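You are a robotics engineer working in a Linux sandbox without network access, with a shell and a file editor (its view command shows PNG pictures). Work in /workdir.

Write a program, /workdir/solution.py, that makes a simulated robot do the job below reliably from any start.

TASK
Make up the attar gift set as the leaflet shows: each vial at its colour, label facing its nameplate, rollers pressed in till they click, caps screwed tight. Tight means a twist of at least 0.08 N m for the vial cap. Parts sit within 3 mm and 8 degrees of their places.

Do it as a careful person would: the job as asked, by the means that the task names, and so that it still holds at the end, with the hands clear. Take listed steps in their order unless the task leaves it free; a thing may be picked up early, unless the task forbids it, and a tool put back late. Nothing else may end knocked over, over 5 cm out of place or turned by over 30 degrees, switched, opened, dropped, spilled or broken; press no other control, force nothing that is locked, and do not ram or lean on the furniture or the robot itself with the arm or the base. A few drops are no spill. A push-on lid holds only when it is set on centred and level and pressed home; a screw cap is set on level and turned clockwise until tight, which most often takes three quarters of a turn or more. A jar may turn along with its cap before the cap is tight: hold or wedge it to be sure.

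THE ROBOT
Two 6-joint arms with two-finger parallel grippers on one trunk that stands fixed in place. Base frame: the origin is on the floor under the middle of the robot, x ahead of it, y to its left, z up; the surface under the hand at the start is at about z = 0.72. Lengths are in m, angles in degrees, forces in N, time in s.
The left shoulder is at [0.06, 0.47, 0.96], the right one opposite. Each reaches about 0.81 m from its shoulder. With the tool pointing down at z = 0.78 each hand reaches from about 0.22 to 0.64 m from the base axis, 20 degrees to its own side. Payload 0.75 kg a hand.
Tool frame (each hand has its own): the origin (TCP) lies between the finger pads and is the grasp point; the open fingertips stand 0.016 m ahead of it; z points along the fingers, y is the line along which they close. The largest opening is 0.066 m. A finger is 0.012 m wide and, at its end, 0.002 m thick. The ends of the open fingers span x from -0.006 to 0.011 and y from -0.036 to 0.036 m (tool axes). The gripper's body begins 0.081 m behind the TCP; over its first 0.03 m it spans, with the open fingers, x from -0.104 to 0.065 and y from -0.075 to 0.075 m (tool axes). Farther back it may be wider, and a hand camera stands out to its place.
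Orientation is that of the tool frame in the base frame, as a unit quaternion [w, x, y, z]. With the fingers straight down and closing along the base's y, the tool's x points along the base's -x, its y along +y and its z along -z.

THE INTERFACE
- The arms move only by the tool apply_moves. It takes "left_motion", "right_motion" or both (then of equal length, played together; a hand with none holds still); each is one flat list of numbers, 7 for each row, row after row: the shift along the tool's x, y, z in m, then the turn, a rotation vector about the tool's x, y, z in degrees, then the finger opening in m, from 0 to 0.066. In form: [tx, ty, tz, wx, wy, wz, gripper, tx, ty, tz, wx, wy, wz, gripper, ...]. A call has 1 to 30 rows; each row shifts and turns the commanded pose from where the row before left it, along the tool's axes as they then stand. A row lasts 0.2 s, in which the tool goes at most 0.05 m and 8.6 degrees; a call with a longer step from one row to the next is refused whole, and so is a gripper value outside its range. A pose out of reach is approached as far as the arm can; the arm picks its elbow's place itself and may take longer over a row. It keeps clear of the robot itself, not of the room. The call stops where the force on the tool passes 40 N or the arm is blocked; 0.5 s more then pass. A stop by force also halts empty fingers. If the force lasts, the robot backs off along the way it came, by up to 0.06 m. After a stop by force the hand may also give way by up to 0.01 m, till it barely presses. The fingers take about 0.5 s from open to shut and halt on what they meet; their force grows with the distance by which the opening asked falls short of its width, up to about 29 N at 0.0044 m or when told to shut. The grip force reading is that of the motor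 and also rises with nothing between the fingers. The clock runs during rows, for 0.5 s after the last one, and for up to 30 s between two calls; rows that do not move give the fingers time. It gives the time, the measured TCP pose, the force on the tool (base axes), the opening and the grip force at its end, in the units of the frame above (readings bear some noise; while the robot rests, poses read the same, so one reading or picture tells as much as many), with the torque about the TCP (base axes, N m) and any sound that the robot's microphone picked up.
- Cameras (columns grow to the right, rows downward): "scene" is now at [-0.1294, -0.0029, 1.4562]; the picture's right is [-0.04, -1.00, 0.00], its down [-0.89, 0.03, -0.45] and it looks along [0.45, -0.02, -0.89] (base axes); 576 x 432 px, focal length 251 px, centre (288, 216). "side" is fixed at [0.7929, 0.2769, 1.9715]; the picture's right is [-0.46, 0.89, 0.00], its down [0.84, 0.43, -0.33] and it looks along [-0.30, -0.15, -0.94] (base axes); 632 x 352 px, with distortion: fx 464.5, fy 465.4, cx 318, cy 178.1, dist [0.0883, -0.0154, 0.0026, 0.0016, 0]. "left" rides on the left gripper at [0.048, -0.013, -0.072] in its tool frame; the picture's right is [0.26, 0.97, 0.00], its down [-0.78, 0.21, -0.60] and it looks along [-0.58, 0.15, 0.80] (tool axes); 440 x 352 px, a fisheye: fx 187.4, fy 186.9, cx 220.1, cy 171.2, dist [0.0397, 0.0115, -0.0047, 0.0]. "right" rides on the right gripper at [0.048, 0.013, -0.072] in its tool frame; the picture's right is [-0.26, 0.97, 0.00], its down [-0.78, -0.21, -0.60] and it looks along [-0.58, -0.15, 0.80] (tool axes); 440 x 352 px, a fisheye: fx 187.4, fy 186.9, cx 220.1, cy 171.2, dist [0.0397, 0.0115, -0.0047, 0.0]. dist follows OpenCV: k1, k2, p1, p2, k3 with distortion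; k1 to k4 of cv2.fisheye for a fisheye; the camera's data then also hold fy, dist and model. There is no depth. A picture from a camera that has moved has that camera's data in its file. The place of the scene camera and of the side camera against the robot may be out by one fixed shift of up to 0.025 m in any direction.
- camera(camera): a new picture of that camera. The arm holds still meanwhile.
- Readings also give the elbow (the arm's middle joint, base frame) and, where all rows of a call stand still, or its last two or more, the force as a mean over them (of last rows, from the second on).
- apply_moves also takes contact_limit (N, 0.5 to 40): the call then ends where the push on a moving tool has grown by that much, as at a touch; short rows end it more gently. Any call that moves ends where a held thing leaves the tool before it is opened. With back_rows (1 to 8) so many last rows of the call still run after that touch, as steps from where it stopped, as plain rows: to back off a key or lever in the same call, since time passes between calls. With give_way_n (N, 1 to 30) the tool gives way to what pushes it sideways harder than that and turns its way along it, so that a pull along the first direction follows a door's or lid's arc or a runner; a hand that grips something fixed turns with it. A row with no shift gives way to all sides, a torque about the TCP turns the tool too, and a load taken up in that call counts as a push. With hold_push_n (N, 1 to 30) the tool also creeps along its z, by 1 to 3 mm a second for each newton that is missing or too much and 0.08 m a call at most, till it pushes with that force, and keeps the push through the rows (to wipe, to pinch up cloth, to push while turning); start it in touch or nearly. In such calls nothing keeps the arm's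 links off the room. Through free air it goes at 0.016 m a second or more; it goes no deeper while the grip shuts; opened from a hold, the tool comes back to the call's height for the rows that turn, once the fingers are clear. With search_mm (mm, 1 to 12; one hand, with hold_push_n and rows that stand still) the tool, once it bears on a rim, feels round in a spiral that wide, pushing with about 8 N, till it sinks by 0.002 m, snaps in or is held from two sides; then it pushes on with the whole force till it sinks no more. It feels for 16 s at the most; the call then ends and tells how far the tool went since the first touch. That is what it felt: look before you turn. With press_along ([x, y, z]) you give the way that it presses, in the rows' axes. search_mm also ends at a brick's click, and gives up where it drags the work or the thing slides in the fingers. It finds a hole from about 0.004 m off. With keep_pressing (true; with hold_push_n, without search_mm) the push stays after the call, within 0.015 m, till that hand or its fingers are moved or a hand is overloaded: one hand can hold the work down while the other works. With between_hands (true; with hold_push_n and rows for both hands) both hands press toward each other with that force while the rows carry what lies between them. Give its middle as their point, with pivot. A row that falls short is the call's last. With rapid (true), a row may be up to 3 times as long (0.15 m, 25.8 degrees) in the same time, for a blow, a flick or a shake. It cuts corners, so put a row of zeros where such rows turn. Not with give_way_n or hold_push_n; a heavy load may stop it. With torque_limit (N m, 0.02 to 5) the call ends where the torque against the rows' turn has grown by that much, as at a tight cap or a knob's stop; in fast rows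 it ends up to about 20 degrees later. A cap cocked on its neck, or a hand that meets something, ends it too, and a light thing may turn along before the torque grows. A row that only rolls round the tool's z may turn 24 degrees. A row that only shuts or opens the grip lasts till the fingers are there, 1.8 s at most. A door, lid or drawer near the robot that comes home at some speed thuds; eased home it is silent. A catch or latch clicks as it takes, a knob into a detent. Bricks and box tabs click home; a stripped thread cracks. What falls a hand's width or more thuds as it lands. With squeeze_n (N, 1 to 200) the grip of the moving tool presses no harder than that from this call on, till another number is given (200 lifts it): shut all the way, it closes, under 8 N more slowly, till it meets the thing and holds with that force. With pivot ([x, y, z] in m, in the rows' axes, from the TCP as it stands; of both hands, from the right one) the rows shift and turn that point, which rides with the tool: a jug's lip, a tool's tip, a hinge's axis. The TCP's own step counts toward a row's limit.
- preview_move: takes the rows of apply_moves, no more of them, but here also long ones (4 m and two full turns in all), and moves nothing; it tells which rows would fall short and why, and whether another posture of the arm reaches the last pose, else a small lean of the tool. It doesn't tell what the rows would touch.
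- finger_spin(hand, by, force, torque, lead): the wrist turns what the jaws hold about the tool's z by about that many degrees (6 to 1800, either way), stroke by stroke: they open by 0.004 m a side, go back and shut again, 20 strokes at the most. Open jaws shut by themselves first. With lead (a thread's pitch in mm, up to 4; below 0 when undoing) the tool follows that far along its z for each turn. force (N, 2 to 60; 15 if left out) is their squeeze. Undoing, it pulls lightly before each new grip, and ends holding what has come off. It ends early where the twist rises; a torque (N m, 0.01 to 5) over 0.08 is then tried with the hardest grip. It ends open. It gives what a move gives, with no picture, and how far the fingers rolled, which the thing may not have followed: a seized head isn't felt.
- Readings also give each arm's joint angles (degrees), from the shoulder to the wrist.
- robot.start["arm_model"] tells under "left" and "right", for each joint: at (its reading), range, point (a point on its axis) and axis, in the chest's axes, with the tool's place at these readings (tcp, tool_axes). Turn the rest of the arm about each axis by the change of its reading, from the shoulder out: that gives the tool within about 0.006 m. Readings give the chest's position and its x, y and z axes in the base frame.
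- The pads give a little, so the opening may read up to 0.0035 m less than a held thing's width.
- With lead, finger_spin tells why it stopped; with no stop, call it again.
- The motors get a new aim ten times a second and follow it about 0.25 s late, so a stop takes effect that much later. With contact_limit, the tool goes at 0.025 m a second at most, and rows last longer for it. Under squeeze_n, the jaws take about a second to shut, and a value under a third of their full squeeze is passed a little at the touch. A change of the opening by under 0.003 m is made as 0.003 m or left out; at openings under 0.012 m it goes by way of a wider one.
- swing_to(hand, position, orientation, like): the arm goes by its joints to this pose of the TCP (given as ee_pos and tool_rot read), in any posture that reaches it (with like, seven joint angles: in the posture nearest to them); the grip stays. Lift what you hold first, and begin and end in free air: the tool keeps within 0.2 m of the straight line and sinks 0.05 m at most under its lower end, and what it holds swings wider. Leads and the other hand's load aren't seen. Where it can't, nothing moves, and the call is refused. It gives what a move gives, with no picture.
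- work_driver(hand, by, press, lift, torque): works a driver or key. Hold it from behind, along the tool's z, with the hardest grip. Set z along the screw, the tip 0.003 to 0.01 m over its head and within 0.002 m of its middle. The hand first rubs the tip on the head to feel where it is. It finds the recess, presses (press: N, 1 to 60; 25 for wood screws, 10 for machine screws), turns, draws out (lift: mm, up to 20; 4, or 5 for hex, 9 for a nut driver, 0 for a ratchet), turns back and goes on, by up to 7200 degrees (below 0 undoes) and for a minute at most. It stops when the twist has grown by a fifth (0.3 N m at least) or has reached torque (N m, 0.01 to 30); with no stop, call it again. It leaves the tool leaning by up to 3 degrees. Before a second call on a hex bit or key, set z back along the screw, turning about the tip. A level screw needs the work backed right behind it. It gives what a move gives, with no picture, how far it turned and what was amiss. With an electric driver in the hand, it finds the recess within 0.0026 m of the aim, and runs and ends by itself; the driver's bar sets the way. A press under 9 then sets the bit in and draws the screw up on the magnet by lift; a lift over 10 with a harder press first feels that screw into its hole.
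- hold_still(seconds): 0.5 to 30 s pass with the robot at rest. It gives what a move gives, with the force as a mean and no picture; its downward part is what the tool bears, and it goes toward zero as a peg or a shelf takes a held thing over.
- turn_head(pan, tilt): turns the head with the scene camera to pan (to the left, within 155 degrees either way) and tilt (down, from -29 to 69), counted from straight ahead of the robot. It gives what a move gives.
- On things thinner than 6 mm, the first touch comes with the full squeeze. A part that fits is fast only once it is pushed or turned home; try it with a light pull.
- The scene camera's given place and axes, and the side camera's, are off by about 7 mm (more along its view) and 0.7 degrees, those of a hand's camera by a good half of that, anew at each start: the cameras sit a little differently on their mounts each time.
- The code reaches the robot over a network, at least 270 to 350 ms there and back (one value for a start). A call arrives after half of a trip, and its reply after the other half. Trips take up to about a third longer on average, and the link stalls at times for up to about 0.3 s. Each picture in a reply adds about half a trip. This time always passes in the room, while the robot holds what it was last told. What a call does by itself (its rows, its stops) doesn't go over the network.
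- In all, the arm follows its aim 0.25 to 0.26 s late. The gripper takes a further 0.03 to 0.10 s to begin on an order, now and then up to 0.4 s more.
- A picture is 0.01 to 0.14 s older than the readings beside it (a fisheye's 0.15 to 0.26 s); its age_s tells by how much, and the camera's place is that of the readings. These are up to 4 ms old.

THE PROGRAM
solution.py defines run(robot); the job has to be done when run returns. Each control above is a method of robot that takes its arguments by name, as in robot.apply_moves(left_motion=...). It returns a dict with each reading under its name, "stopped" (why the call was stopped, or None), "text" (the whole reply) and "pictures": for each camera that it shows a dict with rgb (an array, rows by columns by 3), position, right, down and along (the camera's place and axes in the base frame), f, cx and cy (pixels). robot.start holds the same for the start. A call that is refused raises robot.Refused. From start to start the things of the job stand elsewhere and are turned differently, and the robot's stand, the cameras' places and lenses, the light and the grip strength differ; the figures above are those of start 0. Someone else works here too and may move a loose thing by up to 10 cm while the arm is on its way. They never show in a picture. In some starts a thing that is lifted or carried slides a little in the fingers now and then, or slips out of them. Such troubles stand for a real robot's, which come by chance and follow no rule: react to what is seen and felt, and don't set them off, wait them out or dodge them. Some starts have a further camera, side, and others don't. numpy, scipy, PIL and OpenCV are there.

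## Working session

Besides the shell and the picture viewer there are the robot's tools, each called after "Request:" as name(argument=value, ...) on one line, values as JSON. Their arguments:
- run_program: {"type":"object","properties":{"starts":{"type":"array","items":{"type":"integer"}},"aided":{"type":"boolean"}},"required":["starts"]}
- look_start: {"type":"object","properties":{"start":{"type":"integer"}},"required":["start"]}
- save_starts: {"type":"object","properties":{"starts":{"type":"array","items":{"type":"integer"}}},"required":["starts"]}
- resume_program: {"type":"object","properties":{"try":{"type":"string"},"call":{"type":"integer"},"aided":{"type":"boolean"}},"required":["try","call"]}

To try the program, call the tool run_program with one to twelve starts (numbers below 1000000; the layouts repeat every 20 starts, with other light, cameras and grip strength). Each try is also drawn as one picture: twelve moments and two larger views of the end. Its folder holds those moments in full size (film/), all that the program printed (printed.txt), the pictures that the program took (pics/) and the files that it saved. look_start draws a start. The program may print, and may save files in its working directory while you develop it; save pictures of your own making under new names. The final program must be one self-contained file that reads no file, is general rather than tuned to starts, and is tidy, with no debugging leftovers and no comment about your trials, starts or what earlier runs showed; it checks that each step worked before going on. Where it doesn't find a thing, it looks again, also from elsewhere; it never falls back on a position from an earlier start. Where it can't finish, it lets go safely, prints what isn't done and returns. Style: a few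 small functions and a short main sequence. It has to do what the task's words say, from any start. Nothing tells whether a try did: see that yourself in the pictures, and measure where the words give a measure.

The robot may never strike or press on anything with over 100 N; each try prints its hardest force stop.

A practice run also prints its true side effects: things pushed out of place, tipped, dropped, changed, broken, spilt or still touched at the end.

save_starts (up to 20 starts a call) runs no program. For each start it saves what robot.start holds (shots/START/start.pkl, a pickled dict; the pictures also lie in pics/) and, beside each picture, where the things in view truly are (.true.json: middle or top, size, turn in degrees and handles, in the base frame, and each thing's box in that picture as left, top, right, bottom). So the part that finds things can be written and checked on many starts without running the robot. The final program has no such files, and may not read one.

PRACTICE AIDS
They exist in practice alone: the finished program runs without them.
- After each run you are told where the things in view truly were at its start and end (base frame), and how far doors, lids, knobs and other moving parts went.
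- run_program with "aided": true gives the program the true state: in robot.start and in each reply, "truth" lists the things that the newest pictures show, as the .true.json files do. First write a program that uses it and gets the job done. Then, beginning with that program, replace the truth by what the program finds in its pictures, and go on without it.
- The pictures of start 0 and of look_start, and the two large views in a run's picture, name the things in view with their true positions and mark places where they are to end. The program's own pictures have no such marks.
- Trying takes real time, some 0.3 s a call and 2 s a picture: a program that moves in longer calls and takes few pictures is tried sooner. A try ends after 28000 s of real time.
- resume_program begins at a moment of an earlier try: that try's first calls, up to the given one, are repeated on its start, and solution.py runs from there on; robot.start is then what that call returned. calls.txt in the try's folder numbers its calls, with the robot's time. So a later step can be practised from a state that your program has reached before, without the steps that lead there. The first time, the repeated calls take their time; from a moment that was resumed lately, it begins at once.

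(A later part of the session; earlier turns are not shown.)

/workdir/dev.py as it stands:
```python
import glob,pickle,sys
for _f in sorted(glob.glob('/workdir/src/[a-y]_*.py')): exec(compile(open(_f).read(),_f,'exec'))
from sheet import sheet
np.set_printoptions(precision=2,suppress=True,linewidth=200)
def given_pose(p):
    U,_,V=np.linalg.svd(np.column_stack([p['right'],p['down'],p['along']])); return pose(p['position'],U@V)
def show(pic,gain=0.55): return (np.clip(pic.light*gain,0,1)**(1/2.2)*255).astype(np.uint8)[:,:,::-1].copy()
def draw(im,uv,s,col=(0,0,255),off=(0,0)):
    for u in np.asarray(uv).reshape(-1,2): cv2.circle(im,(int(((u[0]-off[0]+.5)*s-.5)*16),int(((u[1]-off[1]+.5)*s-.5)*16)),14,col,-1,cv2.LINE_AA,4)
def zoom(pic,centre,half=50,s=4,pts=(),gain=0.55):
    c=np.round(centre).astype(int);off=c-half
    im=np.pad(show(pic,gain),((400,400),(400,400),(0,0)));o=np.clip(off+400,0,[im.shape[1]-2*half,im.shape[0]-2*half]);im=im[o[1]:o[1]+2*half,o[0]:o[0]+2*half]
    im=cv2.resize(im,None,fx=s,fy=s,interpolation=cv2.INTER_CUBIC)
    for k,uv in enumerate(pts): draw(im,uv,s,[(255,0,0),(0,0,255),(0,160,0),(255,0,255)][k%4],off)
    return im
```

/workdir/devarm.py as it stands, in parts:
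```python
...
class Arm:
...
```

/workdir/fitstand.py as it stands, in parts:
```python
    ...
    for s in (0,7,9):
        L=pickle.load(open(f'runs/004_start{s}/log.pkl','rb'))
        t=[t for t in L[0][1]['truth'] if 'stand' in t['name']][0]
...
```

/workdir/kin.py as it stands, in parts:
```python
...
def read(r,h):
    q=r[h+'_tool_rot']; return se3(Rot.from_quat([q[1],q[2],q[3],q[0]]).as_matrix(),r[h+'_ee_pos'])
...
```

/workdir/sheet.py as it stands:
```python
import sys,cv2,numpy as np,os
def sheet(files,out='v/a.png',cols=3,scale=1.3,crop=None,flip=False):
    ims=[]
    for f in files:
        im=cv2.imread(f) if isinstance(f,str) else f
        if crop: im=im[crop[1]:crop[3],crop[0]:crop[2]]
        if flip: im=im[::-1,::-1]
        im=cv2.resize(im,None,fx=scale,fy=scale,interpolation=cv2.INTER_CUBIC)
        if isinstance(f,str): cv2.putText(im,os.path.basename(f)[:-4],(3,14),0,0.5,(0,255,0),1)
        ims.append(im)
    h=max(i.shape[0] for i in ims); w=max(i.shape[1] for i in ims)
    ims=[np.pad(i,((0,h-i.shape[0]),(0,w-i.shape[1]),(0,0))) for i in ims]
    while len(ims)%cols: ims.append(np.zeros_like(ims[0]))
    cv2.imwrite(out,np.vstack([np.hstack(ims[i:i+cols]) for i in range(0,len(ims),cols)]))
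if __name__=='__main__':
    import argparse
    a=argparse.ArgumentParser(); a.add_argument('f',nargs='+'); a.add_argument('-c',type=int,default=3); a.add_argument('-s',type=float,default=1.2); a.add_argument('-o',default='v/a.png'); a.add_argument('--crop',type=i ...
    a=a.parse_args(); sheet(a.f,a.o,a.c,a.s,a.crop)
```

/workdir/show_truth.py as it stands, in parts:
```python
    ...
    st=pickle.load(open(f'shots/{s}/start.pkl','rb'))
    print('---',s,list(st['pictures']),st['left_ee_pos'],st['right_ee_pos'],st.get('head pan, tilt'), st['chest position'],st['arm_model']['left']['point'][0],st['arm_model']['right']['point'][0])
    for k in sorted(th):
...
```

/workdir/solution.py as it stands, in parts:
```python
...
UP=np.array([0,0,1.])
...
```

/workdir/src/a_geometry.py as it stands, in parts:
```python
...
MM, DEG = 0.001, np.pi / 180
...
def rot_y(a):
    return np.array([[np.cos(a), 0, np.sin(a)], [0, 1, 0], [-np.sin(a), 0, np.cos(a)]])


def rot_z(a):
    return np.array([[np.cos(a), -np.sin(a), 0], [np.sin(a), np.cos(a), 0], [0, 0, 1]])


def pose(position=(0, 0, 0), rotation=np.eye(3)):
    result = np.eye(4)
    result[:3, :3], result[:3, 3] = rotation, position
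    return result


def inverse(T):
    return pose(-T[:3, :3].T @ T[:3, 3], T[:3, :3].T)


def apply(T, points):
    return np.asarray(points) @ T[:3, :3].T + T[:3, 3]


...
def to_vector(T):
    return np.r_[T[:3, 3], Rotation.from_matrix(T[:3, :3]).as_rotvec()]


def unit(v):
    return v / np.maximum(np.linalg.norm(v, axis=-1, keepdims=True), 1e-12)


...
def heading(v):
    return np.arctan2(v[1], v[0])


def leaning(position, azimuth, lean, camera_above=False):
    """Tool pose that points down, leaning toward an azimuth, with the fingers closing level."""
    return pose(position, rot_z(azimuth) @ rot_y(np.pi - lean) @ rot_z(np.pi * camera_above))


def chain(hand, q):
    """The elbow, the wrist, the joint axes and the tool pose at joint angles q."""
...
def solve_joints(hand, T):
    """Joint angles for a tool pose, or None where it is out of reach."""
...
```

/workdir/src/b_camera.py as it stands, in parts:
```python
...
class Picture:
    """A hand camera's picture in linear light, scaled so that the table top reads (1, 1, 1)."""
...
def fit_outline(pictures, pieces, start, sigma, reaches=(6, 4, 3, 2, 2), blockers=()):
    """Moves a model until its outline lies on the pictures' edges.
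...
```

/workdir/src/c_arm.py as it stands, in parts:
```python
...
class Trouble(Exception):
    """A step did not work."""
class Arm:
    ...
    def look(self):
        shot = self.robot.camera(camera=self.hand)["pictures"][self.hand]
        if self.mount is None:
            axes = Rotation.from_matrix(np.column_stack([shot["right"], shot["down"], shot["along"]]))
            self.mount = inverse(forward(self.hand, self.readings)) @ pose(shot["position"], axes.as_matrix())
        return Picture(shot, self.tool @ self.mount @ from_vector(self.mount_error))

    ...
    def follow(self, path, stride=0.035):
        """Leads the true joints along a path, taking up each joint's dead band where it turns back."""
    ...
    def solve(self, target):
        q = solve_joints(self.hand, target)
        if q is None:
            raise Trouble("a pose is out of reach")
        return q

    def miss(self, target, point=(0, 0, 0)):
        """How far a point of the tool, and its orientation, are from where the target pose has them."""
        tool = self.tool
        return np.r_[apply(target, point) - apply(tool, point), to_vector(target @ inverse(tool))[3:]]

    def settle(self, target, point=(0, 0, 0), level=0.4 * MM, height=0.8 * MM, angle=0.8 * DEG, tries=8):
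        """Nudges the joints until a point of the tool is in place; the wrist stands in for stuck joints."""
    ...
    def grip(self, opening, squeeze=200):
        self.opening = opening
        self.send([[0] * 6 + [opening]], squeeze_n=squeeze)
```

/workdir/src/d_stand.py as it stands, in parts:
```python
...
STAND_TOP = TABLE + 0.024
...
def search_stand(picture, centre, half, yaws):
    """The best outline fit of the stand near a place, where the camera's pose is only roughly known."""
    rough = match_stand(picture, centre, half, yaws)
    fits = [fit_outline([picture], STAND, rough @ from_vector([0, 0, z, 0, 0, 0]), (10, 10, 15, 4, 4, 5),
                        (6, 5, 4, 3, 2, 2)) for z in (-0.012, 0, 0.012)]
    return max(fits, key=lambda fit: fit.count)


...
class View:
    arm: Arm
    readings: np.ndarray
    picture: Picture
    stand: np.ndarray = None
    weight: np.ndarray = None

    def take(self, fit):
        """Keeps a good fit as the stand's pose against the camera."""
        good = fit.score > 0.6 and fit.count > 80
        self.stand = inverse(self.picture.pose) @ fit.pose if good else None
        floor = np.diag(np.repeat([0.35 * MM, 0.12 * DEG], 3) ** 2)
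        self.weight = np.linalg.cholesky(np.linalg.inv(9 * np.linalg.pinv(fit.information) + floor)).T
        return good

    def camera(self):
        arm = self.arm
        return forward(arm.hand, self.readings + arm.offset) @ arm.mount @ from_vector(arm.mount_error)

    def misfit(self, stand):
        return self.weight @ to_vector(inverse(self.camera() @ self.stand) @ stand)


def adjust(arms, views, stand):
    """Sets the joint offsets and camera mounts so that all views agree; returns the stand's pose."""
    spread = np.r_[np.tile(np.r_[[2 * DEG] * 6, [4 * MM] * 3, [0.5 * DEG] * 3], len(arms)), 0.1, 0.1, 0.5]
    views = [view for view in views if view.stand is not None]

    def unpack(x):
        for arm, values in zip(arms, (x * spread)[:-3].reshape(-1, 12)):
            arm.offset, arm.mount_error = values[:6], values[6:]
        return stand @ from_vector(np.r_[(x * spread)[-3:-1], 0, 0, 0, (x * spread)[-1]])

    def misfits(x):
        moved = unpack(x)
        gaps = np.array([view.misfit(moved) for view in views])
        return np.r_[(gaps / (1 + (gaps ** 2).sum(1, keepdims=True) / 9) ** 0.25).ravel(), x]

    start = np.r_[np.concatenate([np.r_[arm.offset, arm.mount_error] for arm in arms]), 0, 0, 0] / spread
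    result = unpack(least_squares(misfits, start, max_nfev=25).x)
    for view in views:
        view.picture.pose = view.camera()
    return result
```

```bash
cd /workdir && python - <<'EOF'
s=open('src/d_stand.py').read()
i=s.index('def adjust(')
s=s[:i]+'''def adjust(arms, views, stand):
    """Sets the joint offsets and camera mounts so that all views agree; returns the stand's pose."""
    spread = np.r_[[2 * DEG] * 6, [4 * MM] * 3, [0.5 * DEG] * 3, 3 * MM, 3 * MM, 1 * DEG]
    spread = np.r_[np.tile(spread, len(arms)), 0.1, 0.1, 0.5]

    def unpack(x):
        middle, seen = stand @ level_pose(*(x * spread)[-3:]), {}
        for arm, values in zip(arms, (x * spread)[:-3].reshape(-1, 15)):
            arm.offset, arm.mount_error, seen[arm] = values[:6], values[6:12], middle @ level_pose(*values[12:])
        return middle, seen

    def misfits(x):
        seen = unpack(x)[1]
        gaps = np.array([view.misfit(seen[view.arm]) for view in views if view.stand is not None])
        return np.r_[(gaps / (1 + (gaps ** 2).sum(1, keepdims=True) / 9) ** 0.25).ravel(), x]

    start = np.r_[np.concatenate([np.r_[arm.offset, arm.mount_error, 0, 0, 0] for arm in arms]), 0, 0, 0] / spread
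    middle, seen = unpack(least_squares(misfits, start, max_nfev=25).x)
    for view in views:
        view.picture.pose = view.camera()
        view.error = np.inf if view.stand is None else np.linalg.norm(view.misfit(seen[view.arm]))
    return middle
'''
s=s.replace("    weight: np.ndarray = None\n","    weight: np.ndarray = None\n    error: float = np.inf\n")
open('src/d_stand.py','w').write(s)
s=open('src/a_geometry.py').read()
s=s.replace('''def inverse(T):''','''def level_pose(x, y, yaw, z=0.0):
    return pose((x, y, z), rot_z(yaw))


def inverse(T):''')
open('src/a_geometry.py','w').write(s)
EOF
cat > t2.py <<'EOF'
exec(open('dev.py').read())
import time
class R: pass
for s in (0,7,9):
    L=pickle.load(open(f'runs/004_start{s}/log.pkl','rb'))
    t=[t for t in L[0][1]['truth'] if 'stand' in t['name']][0]
    S=pose([*t['centre'][:2],0.744],rot_z(np.radians(t['yaw'])))
    rob=R();rob.start=L[0][1]
    arms={h:Arm(rob,h) for h in('left','right')}
    views=[];stand=None;t0=time.time()
    for l in L:
        if l[0]=='cam' and l[2]=='':
            a=arms[l[1]];a.reply=l[4];rob.camera=lambda camera:l[5]
            p=a.look();v=View(a,a.readings,p)
            f=search_stand(p,np.array([.47,0]),0.14,np.arange(0,360,4)*DEG) if stand is None else search_stand(p,stand[:3,3],0.04,heading(stand[:,0])+np.arange(-8,9,2)*DEG)
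            ok=v.take(f);views.append(v)
            if stand is None: stand=pose([*f.pose[:2,3],STAND_TOP],rot_z(heading(f.pose[:,0])))
            stand=adjust(list(arms.values()),views,stand)
    print(s,to_vector(inverse(S)@stand)*np.repeat([1e3,57.3],3),[np.r_[a.offset/DEG,a.mount_error*np.repeat([1e3,57.3],3)] for a in arms.values()])
    print(np.array([v.error for v in views]))
    for h in arms:
        print(h,np.median([to_vector(inverse(S)@v.camera()@v.stand)*np.repeat([1e3,57.3],3) for v in views if v.arm.hand==h],0))
    print(rob.start['chest position'],rob.start['chest axes'],[ (rob.start['arm_model'][h]['point'][:2]) for h in arms],t)
EOF
python t2.py
```

```text
0 [0.31 0.84 0.   0.   0.   0.36] [array([ 0.66, -0.16, -0.05, -1.68,  0.78, -0.13, -1.48,  3.66, -0.96,  0.5 , -0.19, -0.13]), array([-0.56, -0.26,  0.39,  1.54, -0.25, -2.67,  0.37,  2.74,  0.23,  0.18,  0.46,  0.13])]
[1.04 1.1  1.3  0.77 0.7  0.69 0.79 0.81 2.14 1.13 1.17 0.84 0.67 0.39 1.18 1.27 0.72 1.52 1.21 2.43 1.38 2.1  1.55 1.3  1.29 0.83 1.55 1.57]
left [ 0.07  1.27  0.02 -0.02 -0.06  0.54]
right [ 0.44  0.47 -0.09 -0.79 -0.12  0.19]
[0.0, 0.0, 0.9598] [[1.0, 0.0004, 0.0], [-0.0004, 1.0, 0.0], [0.0, 0.0, 1.0]] [[[0.06, 0.47, -0.048], [0.06, 0.47, 0.0]], [[0.06, -0.47, -0.0481], [0.06, -0.47, 0.0]]] {'name': 'attar gift stand', 'centre': [0.485, 0.003, 0.732], 'size': [0.176, 0.072, 0.024], 'yaw': 151.0, 'tilt': 0, 'foot_top_z': [0.72, 0.744]}
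7 [ 3.13 -4.63  0.    0.    0.    1.46] [array([ 0.74,  0.12, -0.15,  0.22,  3.12,  0.53,  1.12,  3.98,  1.36, -0.09,  0.06,  0.07]), array([ 1.25, -0.08,  0.15, -1.34, -1.34,  1.79, -0.99,  1.71, -3.33, -0.28, -0.09,  0.09])]
[1.52 2.   1.1  0.77 0.56 1.41 1.51 0.66 0.89 1.18 1.55 1.76 0.79 0.96 1.01 1.36 1.14 0.71 0.82 0.6  2.24 1.32 1.29 1.99 1.29 1.53 1.09 1.3 ]
left [ 3.42 -4.84 -0.15  0.24  0.07  1.37]
right [ 2.88 -4.38 -0.06 -0.29  0.01  1.54]
[0.0002, 0.0002, 0.9601] [[1.0, 0.0, 0.0], [0.0, 1.0, 0.0], [0.0, 0.0, 1.0]] [[[0.06, 0.47, -0.0481], [0.06, 0.47, 0.0]], [[0.06, -0.47, -0.048], [0.06, -0.47, 0.0]]] {'name': 'attar gift stand', 'centre': [0.403, -0.008, 0.732], 'size': [0.176, 0.072, 0.024], 'yaw': -180.0, 'tilt': 0, 'foot_top_z': [0.72, 0.744]}
9 [ 2.8  -1.98  0.    0.    0.   -0.65] [array([-0.71,  0.45, -0.87,  0.57,  0.67, -1.4 , -4.42, -1.13, -5.81,  0.22,  0.03, -0.01]), array([ 0.16,  0.22, -0.18, -1.27,  1.1 , -0.47, -0.24, -2.47,  0.11, -0.47,  0.22,  0.13])]
[1.17 1.04 1.67 0.97 0.82 0.84 0.89 1.45 0.83 1.15 1.44 0.8  1.19 2.03 1.17 0.38 6.91 1.66 0.79 0.78 1.23 0.79 1.47 1.35 1.17 0.91 1.33 0.84]
left [ 2.9  -1.88 -0.09  0.29  0.03 -0.49]
right [ 2.65 -2.07  0.01  0.09 -0.12 -0.87]
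[0.0, -0.0003, 0.9599] [[1.0, 0.0004, 0.0], [-0.0004, 1.0, 0.0], [0.0, 0.0, 1.0]] [[[0.06, 0.47, -0.0481], [0.06, 0.47, 0.0]], [[0.06, -0.47, -0.048], [0.06, -0.47, 0.0]]] {'name': 'attar gift stand', 'centre': [0.489, 0.013, 0.732], 'size': [0.176, 0.072, 0.024], 'yaw': -86.0, 'tilt': 0, 'foot_top_z': [0.72, 0.744]}
```

```bash
cd /workdir && cat > src/e_moves.py <<'EOF'
# ---------------------------------------------------------------- keeping clear of things
def lattice(x, y, z, spacing):
    """Points that fill a box whose ranges are given in mm."""
    spans = [np.linspace(a, b, int(np.ceil(abs(b - a) / spacing)) + 1) for a, b in (x, y, z)]
    return np.stack(np.meshgrid(*spans), -1).reshape(-1, 3) * MM


# Slices of one finger: z, the x range and the thickness, in mm.
FINGER = np.vstack([lattice((x0, x1), (0, thick), (z, z), 8) for z, x0, x1, thick in (
    (16, -6, 6, 2), (8, -6, 8, 4), (0, -7, 11, 7), (-10, -8, 14, 10), (-20, -9, 18, 14), (-32, -10, 22, 18),
    (-45, -12, 28, 24), (-60, -14, 32, 30), (-75, -14, 32, 34))])
PALM = np.vstack([lattice((-30, 40), (-75, 75), (-81, -111), 30), lattice((-104, 65), (-35, 35), (-81, -141), 35),
                  lattice((-35, 35), (-35, 35), (-170, -230), 35), lattice((40, 65), (-30, 30), (-68, -68), 30)])


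def hand_points(opening):
    finger = FINGER + [0, opening / 2, 0]
    return np.vstack([finger, finger * [1, -1, 1], PALM])


def block(T, x, y, z):
    """An obstacle: a box whose ranges are given in mm in the frame T."""
    ranges = np.array([x, y, z]) * MM
    return inverse(T @ pose(ranges.mean(1))), (ranges[:, 1] - ranges[:, 0]) / 2


def clearance(points, blocks):
    """The least distance from the points to the obstacles; below zero within one."""
    least = np.inf
    for into, half in blocks:
        beyond = abs(apply(into, points) - 0) - half
        distance = np.linalg.norm(np.maximum(beyond, 0), axis=-1) + np.minimum(beyond.max(-1), 0)
        least = min(least, distance.min())
    return least


FLOOR = block(pose((0, 0, TABLE)), (-999, 1999), (-1999, 1999), (-999, 0))
PLATFORM = block(pose((0, 0, TABLE)), (-999, 190), (-999, 999), (-99, 115))
LEAFLET = block(pose((0.62, 0, TABLE), rot_y(25 * DEG)), (0, 300), (-999, 999), (-99, 310))
ROOM = [FLOOR, PLATFORM, LEAFLET]
ABOVE_ALL = block(pose((0, 0, TABLE)), (-999, 1999), (-1999, 1999), (-999, 95))


def reachable(hand, T):
    """Joint angles for a pose that lies well within the joints' ranges, or None."""
    q = solve_joints(hand, T)
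    return q if q is not None and (q > JOINT_MIN).all() and (q < JOINT_MAX).all() else None


def arm_points(hand, q, opening):
    elbow, wrist, _, tool = chain(hand, q)
    return np.vstack([apply(tool, hand_points(opening)), np.linspace(wrist, elbow, 8) - 0.035 * UP])


def travel(arm, target, blocks=(ABOVE_ALL, PLATFORM, LEAFLET)):
    """Goes by the joints to a pose in free air, rising on the way as far as needed."""
    start, goal = arm.joints, arm.solve(target)

    def room(q):
        return clearance(arm_points(arm.hand, q, arm.opening), blocks)

    needed = min(room(start), room(goal), 0.02) - 0.003
    for rise in np.array([0, 4, 8, 14, 22, 32]) * DEG:
        path = [start, start - [0, rise, 0, 0, 0, 0], goal - [0, rise, 0, 0, 0, 0], goal]
        if all(room(q) > needed for a, b in zip(path, path[1:]) for q in np.linspace(a, b, 12)):
            break
    if not arm.follow(path[1:] if rise else [goal]):
        raise Trouble("the arm was stopped on its way")


def viewpoint(arm, target, distance, rotation):
    """The tool pose with that orientation whose camera sees the target clear of the fingers."""
    eye = np.array([0.048, -0.013 if arm.hand == "left" else 0.013, -0.072])
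    return pose(target - rotation @ (eye + distance * unit(np.array([-0.18, 0, 1]))), rotation)


def viewpoints(arm, target, distances, blocks=(ABOVE_ALL, PLATFORM, LEAFLET), margin=0.015):
    """All reachable and clear poses for looking at a target, with their joint angles."""
    outward, found = heading(target - SHOULDER[arm.hand]), []
    for distance, turn, lean, roll in itertools.product(distances, range(-90, 91, 30), (0, 15, 30, 45), range(4)):
        if lean or abs(turn) <= 30:
            rotation = leaning(target, outward + turn * DEG, lean * DEG)[:3, :3] @ rot_z(roll * np.pi / 2)
            T = viewpoint(arm, target, distance, rotation)
            q = reachable(arm.hand, T)
            if q is not None and clearance(arm_points(arm.hand, q, OPEN), blocks) > margin:
                found.append((T, q))
    return found


def park(arm):
    side = np.sign(SHOULDER[arm.hand][1])
    travel(arm, leaning((0.40, 0.47 * side, 0.98), 0, 0))


# ---------------------------------------------------------------- calibration
def find_stand(arm):
    """Looks for the stand from above, from several places if need be."""
    for x, y, turn in ((0.46, 0, 0), (0.40, 0.08, 20), (0.52, -0.08, -20), (0.36, -0.05, 0)):
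        middle = np.array([x, y, STAND_TOP])
        rotation = leaning(middle, heading(middle - SHOULDER[arm.hand]) + turn * DEG, 20 * DEG)[:3, :3]
        travel(arm, viewpoint(arm, middle, 0.27, rotation))
        fit = search_stand(arm.look(), middle, 0.18, np.arange(0, 360, 4) * DEG)
        if fit.score > 0.6 and fit.count > 80:
            return level_pose(*fit.pose[:2, 3], heading(fit.pose[:, 0]), STAND_TOP)
    raise Trouble("the stand was not found")


def varied(options, count):
    """So many viewpoints whose postures differ most, in an order that is short to travel."""
    features = np.array([np.r_[2 * q[:5], np.cos(q[5]), np.sin(q[5])] for _, q in options])
    chosen = [int(np.argmin(np.linalg.norm(features - features.mean(0), axis=1)))]
    while len(chosen) < count:
        chosen.append(int(np.argmax(np.linalg.norm(features[:, None] - features[chosen], axis=2).min(1))))
    return [options[i][0] for i in sorted(chosen, key=lambda i: options[i][1][5])]


def calibrate(arms):
    """Learns where each hand truly is from many looks at the stand; returns the stand's pose."""
    for _ in range(3):
        views = []
        for arm in arms[::-1]:
            park(arm)
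        for count, arm in enumerate(arms, 1):
            stand = find_stand(arm)
            for T in varied(viewpoints(arm, stand[:3, 3], (0.19, 0.22), margin=0.025), 9):
                travel(arm, T)
                views.append(View(arm, arm.readings, arm.look()))
                views[-1].take(search_stand(views[-1].picture, stand[:3, 3], 0.045,
                                            heading(stand[:, 0]) + np.arange(-10, 11, 2) * DEG))
                if any(view.stand is not None for view in views):
                    stand = adjust(arms[:count], views, stand)
            park(arm)
        for view in views:
            view.take(fit_outline([view.picture], STAND, stand, (3, 3, 3, 2, 2, 2), (4, 3, 2, 2)))
        stand = adjust(arms, views, stand)
        if all(sum(view.error < 4 for view in views if view.arm is arm) >= 7 for arm in arms):
            return stand, views
    raise Trouble("the hand cameras could not be calibrated")
EOF
cat > harness.py <<'EOF'


# ---------------------------------------------------------------- development harness
import pickle, contextlib, traceback, time
np.set_printoptions(precision=2, suppress=True, linewidth=200)
LOG = []
U6 = np.repeat([1e3, 57.296], 3)
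class Spy:
    def __init__(s, robot):
        s._r = robot; s.start = robot.start; s.Refused = robot.Refused; s.n = 0; s.truth = {}
    def __getattr__(s, name):
        def call(**kw):
            r = getattr(s._r, name)(**kw); s.n += 1; s.last = r
            extra = [l for l in r['text'].split('\n') if not l.startswith(('t:', 'left_', 'right_', 'chest', 'head', 'left joints', 'right joints'))]
            if name != 'camera' and (extra or r.get('stopped')): print('  [%d %s]' % (s.n, name), r.get('t'), r.get('stopped'), extra)
            LOG.append(('call', s.n, name, kw, {k: v for k, v in r.items() if k != 'pictures'}))
            return r
        return call
_look = Arm.look
PICS = []
def look(s, tag=''):
    p = _look(s); p.tag = tag
    shot = s.robot.last['pictures'][s.hand]
    PICS.append(dict(n=s.robot.n, tag=tag, hand=s.hand, shot=shot, pose=p.pose, tool=s.tool, readings=s.readings, gap=s.gap, truth=s.robot.last.get('truth'),
                     tools={a.hand: (a.tool, a.gap) for a in ARMS}))
    return p
Arm.look = look
ARMS = []
_init = Arm.__init__
def init(s, *a):
    _init(s, *a); ARMS.append(s)
Arm.__init__ = init
def run(robot):
    with open('out.txt', 'w') as f, contextlib.redirect_stdout(f):
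        try: main(Spy(robot))
        except Exception: traceback.print_exc(file=f)
    pickle.dump(dict(log=LOG, pics=PICS, cal={a.hand: (a.offset, a.mount, a.mount_error) for a in ARMS}), open('log.pkl', 'wb'))
    print(open('out.txt').read()[-600:])
def quat(T): return [float(v) for v in np.roll(Rotation.from_matrix(T[:3, :3]).as_quat(), 1)]
def truths(robot):
    seen = {}
    for t in list(robot.start.get('truth') or []) + [t for p in PICS for t in (p['truth'] or [])]:
        seen[t['name'], round(t['centre'][0], 2), round(t['centre'][1], 2)] = t
    return list(seen.values())
EOF
cat > exp.py <<'EOF'
def main(robot):
    arms=[Arm(robot,h) for h in('left','right')]; L,R=arms
    stand,views=calibrate(arms)
    print('stand',to_vector(stand)*U6,np.array([v.error for v in views]),'calls',robot.n)
    for a in arms: print(a.offset/DEG,a.mount_error*U6)
    TT=truths(robot)
    t=[t for t in TT if 'stand' in t['name']][0]
    fix=stand@inverse(level_pose(*t['centre'][:2],t['yaw']*DEG,STAND_TOP))
    print(to_vector(fix)*U6)
    # close-ups
    def near(arm,name,k,dist,leans,blocks):
        t=[t for t in TT if name in t['name']][k]; c=np.array(t['centre']); print(t)
        opts=viewpoints(arm,c,dist,blocks,0.008)
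        for T in varied(opts,leans):
            travel(arm,T); print(arm.settle(T),arm.miss(T)*U6,robot.n); arm.look(name)
    low=block(pose((0,0,TABLE)),(-999,1999),(-1999,1999),(-999,28))
    SB=block(stand,(-88,88),(-36,36),(-24,0))
    near(L,'plug',0,(0.13,),5,[low,PLATFORM,LEAFLET])
    near(L,'cap',0,(0.13,),5,[low,PLATFORM,LEAFLET])
    park(L)
    mid=block(pose((0,0,TABLE)),(-999,1999),(-1999,1999),(-999,62))
    near(R,'khus',0,(0.14,),5,[mid,PLATFORM,LEAFLET])
    near(R,'rose',0,(0.14,),4,[mid,PLATFORM,LEAFLET])
    park(R)
    # fingers of the left hand seen by the right camera
    c=np.array([0.38,0.06,0.88])
    T=leaning(c,-50*DEG,0); travel(L,T); L.settle(T)
    V=viewpoint(R,c+[0,0,0.04],0.2,leaning(c,60*DEG,80*DEG)[:3,:3]); print(solve_joints('right',V)/DEG)
    travel(R,V); R.settle(V)
    for g in (0.066,0.02):
        L.grip(g)
        for az in (-120,-75,-30,15,60):
            T=leaning(c,az*DEG,0); L.follow([L.solve(T)]); L.settle(T); R.look('finger%d'%az)
        L.look('own')
    park(R)
EOF
cat > build.sh <<'EOF'
#!/bin/bash
cd /workdir
python - "$@" <<'PY'
import glob,sys
parts=[open(f).read().strip('\n') for f in sorted(glob.glob('src/[a-y]_*.py'))]
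parts+=[open(f).read().strip('\n') for f in sys.argv[1:]]
open('solution.py','w').write('\n\n\n'.join(parts)+'\n')
PY
python -c "import solution"
EOF
chmod +x build.sh; ./build.sh harness.py exp.py
cat > t3.py <<'EOF'
exec(open('dev.py').read())
class R: pass
rob=R();rob.start=pickle.load(open('shots/9/start.pkl','rb'))
import time
for h in('left','right'):
    a=Arm(rob,h)
    for c in ([.49,0,.744],[.54,-.09,.744],[.54,.09,.744],[.39,0,.744]):
        t=time.time();o=viewpoints(a,np.array(c),(0.19,0.22),margin=.025);print(h,c,len(o),time.time()-t)
    for T in varied(o,9): print(solve_joints(h,T)/DEG,T[:3,3])
    for x, y, turn in ((0.46, 0, 0), (0.40, 0.08, 20), (0.52, -0.08, -20), (0.36, -0.05, 0)):
        middle = np.array([x, y, STAND_TOP])
        rotation = leaning(middle, heading(middle - SHOULDER[h]) + turn * DEG, 20 * DEG)[:3, :3]
        T=viewpoint(a, middle, 0.27, rotation);print(solve_joints(h,T)/DEG,T[:3,3])
c=np.array([0.38,0.06,0.88])
V=viewpoint(a,c+[0,0,0.04],0.2,leaning(c,60*DEG,80*DEG)[:3,:3]); print(solve_joints('right',V)/DEG,V)
for az in (-120,-75,-30,15,60):print(solve_joints('left',leaning(c,az*DEG,0))/DEG)
EOF
python t3.py
```

```text
left [0.49, 0, 0.744] 29 0.023819923400878906
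left [0.54, -0.09, 0.744] 3 0.011974811553955078
left [0.54, 0.09, 0.744] 34 0.025621414184570312
left [0.39, 0, 0.744] 60 0.032675981521606445
[ -39.04   59.     33.77  -28.89   95.44 -164.81] [0.43 0.04 0.88]
[ -71.24   57.73   36.63   28.76   94.26 -106.34] [ 0.33 -0.03  0.87]
[-37.41  36.14  79.4  -33.6   61.91 -86.97] [0.41 0.08 0.86]
[-60.54  42.14  65.43  14.86  66.84 -70.82] [0.37 0.01 0.86]
[-64.38  24.43  98.19  31.36  37.63 -61.25] [0.34 0.04 0.87]
[-53.11  21.13 103.76  -2.14  25.14   3.51] [0.36 0.06 0.87]
[-48.2   47.86  54.67 -14.48  71.97  70.56] [0.41 0.01 0.86]
[-68.32  26.21  97.17  33.28  38.75 113.58] [0.31 0.02 0.86]
[-45.35  25.05  96.68 -30.82  38.44 150.64] [0.38 0.06 0.88]
[-48.06  28.16  77.78  -0.65  54.06   1.83] [0.43 0.06 0.93]
[-53.91  11.21 104.22  11.42  46.88 -31.51] [0.35 0.12 0.93]Traceback (most recent call last):
  File "/workdir/t3.py", line 13, in <module>
    T=viewpoint(a, middle, 0.27, rotation);print(solve_joints(h,T)/DEG,T[:3,3])
                                                 ~~~~~~~~~~~~~~~~~^~~~
TypeError: unsupported operand type(s) for /: 'NoneType' and 'float'
```

```bash
cd /workdir && python - <<'EOF'
s=open('src/e_moves.py').read()
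s=s.replace('''def viewpoint(arm, target, distance, rotation):''','''def viewpoint(arm, target, distance, rotation, aside=0.18):''')
s=s.replace("unit(np.array([-0.18, 0, 1]))","unit(np.array([-aside, 0, 1]))")
s=s.replace('''    for distance, turn, lean, roll in itertools.product(distances, range(-90, 91, 30), (0, 15, 30, 45), range(4)):
        if lean or abs(turn) <= 30:
            rotation = leaning(target, outward + turn * DEG, lean * DEG)[:3, :3] @ rot_z(roll * np.pi / 2)
            T = viewpoint(arm, target, distance, rotation)
            q = reachable(arm.hand, T)
            if q is not None and clearance(arm_points(arm.hand, q, OPEN), blocks) > margin:
                found.append((T, q))
''','''    for distance, aside, turn, lean, roll in itertools.product(
            distances, (0.15, 0.4), range(-80, 81, 20), range(0, 61, 15), range(6)):
        rotation = leaning(target, outward + turn * DEG, lean * DEG)[:3, :3] @ rot_z(roll * np.pi / 3)
        T = viewpoint(arm, target, distance, rotation, aside)
        q = reachable(arm.hand, T)
        steep = (rotation @ unit(np.array([-aside, 0, 1])))[2] < -0.6
        if q is not None and steep and clearance(arm_points(arm.hand, q, OPEN), blocks) > margin:
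            found.append((T, q))
''')
s=s.replace("((0.46, 0, 0), (0.40, 0.08, 20), (0.52, -0.08, -20), (0.36, -0.05, 0))","((0.46, 0, 0), (0.40, 0.08, 20), (0.50, 0, -15), (0.36, -0.05, 0))")
s=s.replace("turn * DEG, 20 * DEG)[:3, :3]\n        travel","turn * DEG, 25 * DEG)[:3, :3]\n        travel")
open('src/e_moves.py','w').write(s)
s=open('t3.py').read()
s=s.replace("(0.52, -0.08, -20)","(0.50, 0, -15)").replace("20 * DEG)","25*DEG)")
open('t3.py','w').write(s)
EOF
python t3.py
```

```text
left [0.49, 0, 0.744] 99 0.12086701393127441
left [0.54, -0.09, 0.744] 12 0.06598234176635742
left [0.54, 0.09, 0.744] 152 0.14278101921081543
left [0.39, 0, 0.744] 260 0.18027782440185547
[-45.77  21.64 113.92 -81.04  20.41 -78.02] [0.36 0.06 0.86]
[-33.87  38.44  82.69 -51.86  62.63 -72.2 ] [0.41 0.07 0.86]
[-66.69  27.59  91.84  33.11  45.97 -72.09] [0.34 0.03 0.88]
[-56.17  42.59  59.78  -0.    77.63 -41.24] [0.36 0.02 0.88]
[-41.22  31.09  85.7  -32.21  49.12  72.12] [0.41 0.06 0.88]
[-73.4   58.22  37.84  29.64  88.96  79.65] [ 0.32 -0.05  0.86]
[-39.04  56.24  38.75 -29.84  88.6   97.59] [0.44 0.03 0.88]
[-65.55  22.5  104.11  30.14  30.48 126.27] [0.31 0.04 0.86]
[-58.23  40.21  64.66   6.69  61.47 154.21] [ 0.38 -0.01  0.88]
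[-47.95  23.09  88.79  -1.02  43.13   2.24] [0.42 0.07 0.92]
[-56.04   7.6  112.14  17.79  39.09 -38.89] [0.33 0.13 0.92]
[-40.38  30.29  76.8  -11.66  50.05  27.21] [0.47 0.08 0.92]
[-58.3   20.14  93.52  -1.1   41.36   2.38] [0.33 0.03 0.92]
right [0.49, 0, 0.744] 99 0.12010431289672852
right [0.54, -0.09, 0.744] 152 0.14260387420654297
right [0.54, 0.09, 0.744] 12 0.06535196304321289
right [0.39, 0, 0.744] 260 0.17940044403076172
[  58.23   40.21   64.66   -6.69   61.47 -154.21] [0.38 0.01 0.88]
[  65.55   22.5   104.11  -30.14   30.48 -126.27] [ 0.31 -0.04  0.86]
[ 39.04  56.24  38.75  29.84  88.6  -97.59] [ 0.44 -0.03  0.88]
[ 73.4   58.22  37.84 -29.64  88.96 -79.65] [0.32 0.05 0.86]
[ 41.22  31.09  85.7   32.21  49.12 -72.12] [ 0.41 -0.06  0.88]
[56.17 42.59 59.78 -0.   77.63 41.24] [ 0.36 -0.02  0.88]
[ 66.69  27.59  91.84 -33.11  45.97  72.09] [ 0.34 -0.03  0.88]
[33.87 38.44 82.69 51.86 62.63 72.2 ] [ 0.41 -0.07  0.86]
[ 45.77  21.64 113.92  81.04  20.41  78.02] [ 0.36 -0.06  0.86]
[47.95 23.09 88.79  1.02 43.13 -2.24] [ 0.42 -0.07  0.92]
[ 50.34  32.27  73.4   14.39  52.83 -34.48] [ 0.4  -0.    0.92]
[ 50.52  28.56  79.73 -10.41  48.34  23.95] [ 0.44 -0.05  0.92]
[ 52.34   6.04 114.26   1.58  34.72  -3.23] [ 0.32 -0.12  0.92]
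[  55.24   14.34  131.1   173.43   45.59 -176.22] [[-0.09 -0.87  0.49  0.33]
 [-0.15  0.5   0.85 -0.05]
 [-0.98  0.   -0.17  0.95]
 [ 0.    0.    0.    1.  ]]
[-52.03  37.76  67.84  -0.    74.39  67.97]
[-52.03  37.76  67.84  -0.    74.39  22.97]
[-52.03  37.76  67.84   0.    74.39 -22.03]
[-52.03  37.76  67.84   0.    74.39 -67.03]
[ -52.03   37.76   67.84    0.     74.39 -112.03]
```

```bash
cd /workdir && cat > t3.py <<'EOF'
exec(open('dev.py').read())
class R: pass
rob=R();rob.start=pickle.load(open('shots/9/start.pkl','rb'))
a=Arm(rob,'right')
c=np.array([0.42,0.06,0.84])
for az in (30,55,80):
  for lean in (40,50,60):
    V=viewpoint(a,c+[0,0,0.03],0.2,leaning(c,az*DEG,lean*DEG)[:3,:3],0.35); print(az,lean,solve_joints('right',V)/DEG,V[:3,3],clearance(arm_points('right',solve_joints('right',V),OPEN),ROOM))
for az in (-120,-75,-30,15,60):print(solve_joints('left',leaning(c,az*DEG,0))/DEG)
EOF
python t3.py
```

```text
30 40 [ 66.5   22.36  89.93 -36.71  39.76  59.36] [0.35 0.   0.95] 0.13856993762478897
30 50 [ 69.5   21.04 100.93 -64.51  32.67  88.4 ] [ 0.34 -0.    0.93] 0.10439804034586149
30 60 [ 72.17  23.04 108.77 -95.43  35.73 121.04] [ 0.33 -0.01  0.91] 0.0710023631945547
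55 40 [54.47 18.23 96.47  0.79 25.3  -1.12] [ 0.38 -0.02  0.95] 0.16609218848469653
55 50 [ 54.42  16.1  108.89   5.05   5.03  -5.4 ] [ 0.37 -0.03  0.93] 0.1364615838133661
55 60 [  54.38   17.69  118.09  178.01   15.79 -178.4 ] [ 0.37 -0.04  0.91] 0.10547609226241154
80 40 [ 43.12  24.48  86.49  35.98  41.04 -58.59] [ 0.42 -0.03  0.95] 0.20399459356490404
80 50 [ 40.18  22.96  97.75  62.8   33.47 -86.55] [ 0.42 -0.04  0.93] 0.17993554112471458
80 60 [  37.57   24.75  105.72   93.38   35.83 -118.74] [ 0.41 -0.05  0.91] 0.15807185211288705
[-48.72  46.14  60.3   -0.    73.56  71.28]
[-48.72  46.14  60.3   -0.    73.56  26.28]
[-48.72  46.14  60.3    0.    73.56 -18.72]
[-48.72  46.14  60.3    0.    73.56 -63.72]
[ -48.72   46.14   60.3     0.     73.56 -108.72]
```

```bash
cd /workdir && python - <<'EOF'
s=open('exp.py').read()
s=s.replace("c=np.array([0.38,0.06,0.88])","c=np.array([0.42,0.06,0.84])").replace("V=viewpoint(R,c+[0,0,0.04],0.2,leaning(c,60*DEG,80*DEG)[:3,:3])","V=viewpoint(R,c+[0,0,0.03],0.21,leaning(c,80*DEG,60*DEG)[:3,:3],0.35)")
open('exp.py','w').write(s)
EOF
./build.sh harness.py exp.py
```

```text
(no output)
```

Request:
run_program(starts=[9], aided=true)

```text
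start 9: the program ran to its end; ended at 492 s after 324 calls; force stops 0; side effects: none; picture: runs/006_start9/film.png
truly, at the start (base frame, m): attar gift stand middle [0.489, 0.013, 0.732], turned -86.0 degrees; rose attar vial middle [0.417, -0.181, 0.75], turned 142.0 degrees; jasmine attar vial middle [0.511, -0.17, 0.75], turned -44.0 degrees; khus attar vial middle [0.309, -0.157, 0.75], turned -20.0 degrees; roller plug middle [0.395, 0.138, 0.727], turned 102.0 degrees; vial cap middle [0.367, 0.057, 0.731], turned 4.0 degrees; roller plug middle [0.415, 0.22, 0.727], turned -123.0 degrees; vial cap middle [0.257, 0.138, 0.731], turned 104.0 degrees; roller plug middle [0.28, -0.045, 0.727], turned 39.0 degrees; vial cap middle [0.4, 0.317, 0.731], turned 41.0 degrees
truly, at the end (base frame, m): attar gift stand middle [0.489, 0.013, 0.732], turned -86.0 degrees; rose attar vial middle [0.417, -0.181, 0.75], turned 142.0 degrees; jasmine attar vial middle [0.511, -0.17, 0.75], turned -44.0 degrees; khus attar vial middle [0.309, -0.157, 0.75], turned -20.0 degrees; roller plug middle [0.395, 0.138, 0.727], turned 102.0 degrees; vial cap middle [0.367, 0.057, 0.731], turned 4.0 degrees; roller plug middle [0.415, 0.22, 0.727], turned -123.0 degrees; vial cap middle [0.257, 0.138, 0.731], turned 104.0 degrees; roller plug middle [0.28, -0.045, 0.727], turned 39.0 degrees; vial cap middle [0.4, 0.317, 0.731], turned 41.0 degrees; new dial middle [0.44, -0.49, 0.727], turned -90.0 degrees; leaflet middle [0.74, 0.006, 0.853], turned -95.0 degrees; knurled dome nut middle [0.37, -0.74, 0.784], turned -90.0 degrees; minute hand middle [0.39, -0.74, 0.774], turned -90.0 degrees; hour hand middle [0.382, -0.74, 0.765], turned -90.0 degrees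; knurled ring nut middle [0.37, -0.74, 0.757], turned -90.0 degrees
 0.36  0.16 -0.37] 143
False [ 0.89 -1.8  -3.11 -0.82  0.32 -0.12] 153
False [ 0.59 -0.5  -0.23 -0.73  0.49 -0.3 ] 163
False [-0.41  0.71  2.07  0.27  0.16 -0.07] 173
True [ 0.07 -0.09 -0.79 -0.41  0.48  0.15] 181
{'name': 'rose attar vial', 'centre': [0.417, -0.181, 0.75], 'size': [0.024, 0.024, 0.06], 'yaw': 142.0, 'tilt': 0, 'foot_top_z': [0.72, 0.78]}
False [ 1.52 -0.19 -0.23  0.76 -0.28 -0.24] 191
False [-0.42 -0.53  0.4   0.16 -0.13  0.02] 201
False [-1.36 -1.66 -1.62 -0.05 -0.01  0.23] 211
False [ 0.26 -0.28  0.35 -0.59  0.68 -0.42] 221
[  36.62   23.5   107.49   93.4    36.57 -119.53]
```

```bash
cd /workdir; cat runs/006_start9/out.txt; cat >> dev.py <<'EOF'
def load(run):
    D=pickle.load(open(glob.glob(f'/workdir/runs/{run}*/log.pkl')[0],'rb'))
    for p in D['pics']: p['pic']=Picture(p['shot'],p['pose'])
    return D
def raw(p): return p['shot']['rgb'][:,:,::-1].copy()
U6=np.repeat([1e3,57.296],3)
EOF
cat > t4.py <<'EOF'
exec(open('dev.py').read())
D=load('006')
print([(i,p['tag']) for i,p in enumerate(D['pics'])])
sheet([raw(p) for p in D['pics'] if p['tag'] in('plug','cap')][:9],'v/a.png',3,1.2)
sheet([raw(p) for p in D['pics'] if p['tag'] in('khus','rose')][:9],'v/b.png',3,1.2)
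sheet([raw(p) for p in D['pics'] if p['tag'][:3] in('fin','own')],'v/c.png',4,1.0)
EOF
python t4.py
```

```text
stand [488.37  10.   744.     0.     0.   -86.35] [0.63 2.04 1.59 0.7  2.33 1.5  2.2  1.82 3.16 1.91 0.81 1.83 2.54 1.29 2.13 3.29 1.91 3.23] calls 44
[-0.57  0.47 -0.93  0.42  0.63 -1.32] [-4.3  -2.65 -6.16 -0.07 -0.07 -0.08]
[ 0.07  0.3  -0.36 -1.28  1.2  -1.03] [ 0.74 -2.8  -0.2  -0.3   0.27  0.11]
[-0.7  -0.01  0.    0.    0.   -0.35]
{'name': 'roller plug', 'centre': [0.395, 0.138, 0.727], 'size': [0.014, 0.014, 0.021], 'yaw': 102.0, 'tilt': 90, 'foot_top_z': [0.72, 0.734]}
False [ 1.14 -1.04  0.32  0.55 -0.63 -0.03] 53
False [ 0.18  0.29 -1.48  0.26 -0.19  0.15] 63
True [ 0.26  0.28  0.26  0.13 -0.    0.1 ] 67
False [ 0.66  0.09  0.79  0.27 -0.2   0.08] 77
False [-1.04  0.46 -2.82  0.24 -0.29 -0.35] 87
{'name': 'vial cap', 'centre': [0.367, 0.057, 0.731], 'size': [0.023, 0.023, 0.03], 'yaw': 4.0, 'tilt': 90, 'foot_top_z': [0.72, 0.743]}
False [-0.62 -0.33  0.65  0.16 -0.46 -0.04] 98
False [-0.79  0.36 -1.25  0.32 -0.25  0.1 ] 108
False [-0.89 -1.43 -0.42 -0.47 -0.24 -0.45] 118
True [ 0.06  0.   -0.36  0.48 -0.41  0.36] 122
False [ 0.42  0.9   0.37  0.09  0.55 -0.07] 132
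{'name': 'khus attar vial', 'centre': [0.309, -0.157, 0.75], 'size': [0.024, 0.024, 0.06], 'yaw': -20.0, 'tilt': 0, 'foot_top_z': [0.72, 0.78]}
False [-0.53  0.49  0.33  0.36  0.16 -0.37] 143
False [ 0.89 -1.8  -3.11 -0.82  0.32 -0.12] 153
False [ 0.59 -0.5  -0.23 -0.73  0.49 -0.3 ] 163
False [-0.41  0.71  2.07  0.27  0.16 -0.07] 173
True [ 0.07 -0.09 -0.79 -0.41  0.48  0.15] 181
{'name': 'rose attar vial', 'centre': [0.417, -0.181, 0.75], 'size': [0.024, 0.024, 0.06], 'yaw': 142.0, 'tilt': 0, 'foot_top_z': [0.72, 0.78]}
False [ 1.52 -0.19 -0.23  0.76 -0.28 -0.24] 191
False [-0.42 -0.53  0.4   0.16 -0.13  0.02] 201
False [-1.36 -1.66 -1.62 -0.05 -0.01  0.23] 211
False [ 0.26 -0.28  0.35 -0.59  0.68 -0.42] 221
[  36.62   23.5   107.49   93.4    36.57 -119.53]
[(0, ''), (1, ''), (2, ''), (3, ''), (4, ''), (5, ''), (6, ''), (7, ''), (8, ''), (9, ''), (10, ''), (11, ''), (12, ''), (13, ''), (14, ''), (15, ''), (16, ''), (17, ''), (18, ''), (19, ''), (20, 'plug'), (21, 'plug'), (22, 'plug'), (23, 'plug'), (24, 'plug'), (25, 'cap'), (26, 'cap'), (27, 'cap'), (28, 'cap'), (29, 'cap'), (30, 'khus'), (31, 'khus'), (32, 'khus'), (33, 'khus'), (34, 'khus'), (35, 'rose'), (36, 'rose'), (37, 'rose'), (38, 'rose'), (39, 'finger-120'), (40, 'finger-75'), (41, 'finger-30'), (42, 'finger15'), (43, 'finger60'), (44, 'own'), (45, 'finger-120'), (46, 'finger-75'), (47, 'finger-30'), (48, 'finger15'), (49, 'finger60'), (50, 'own')]
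```

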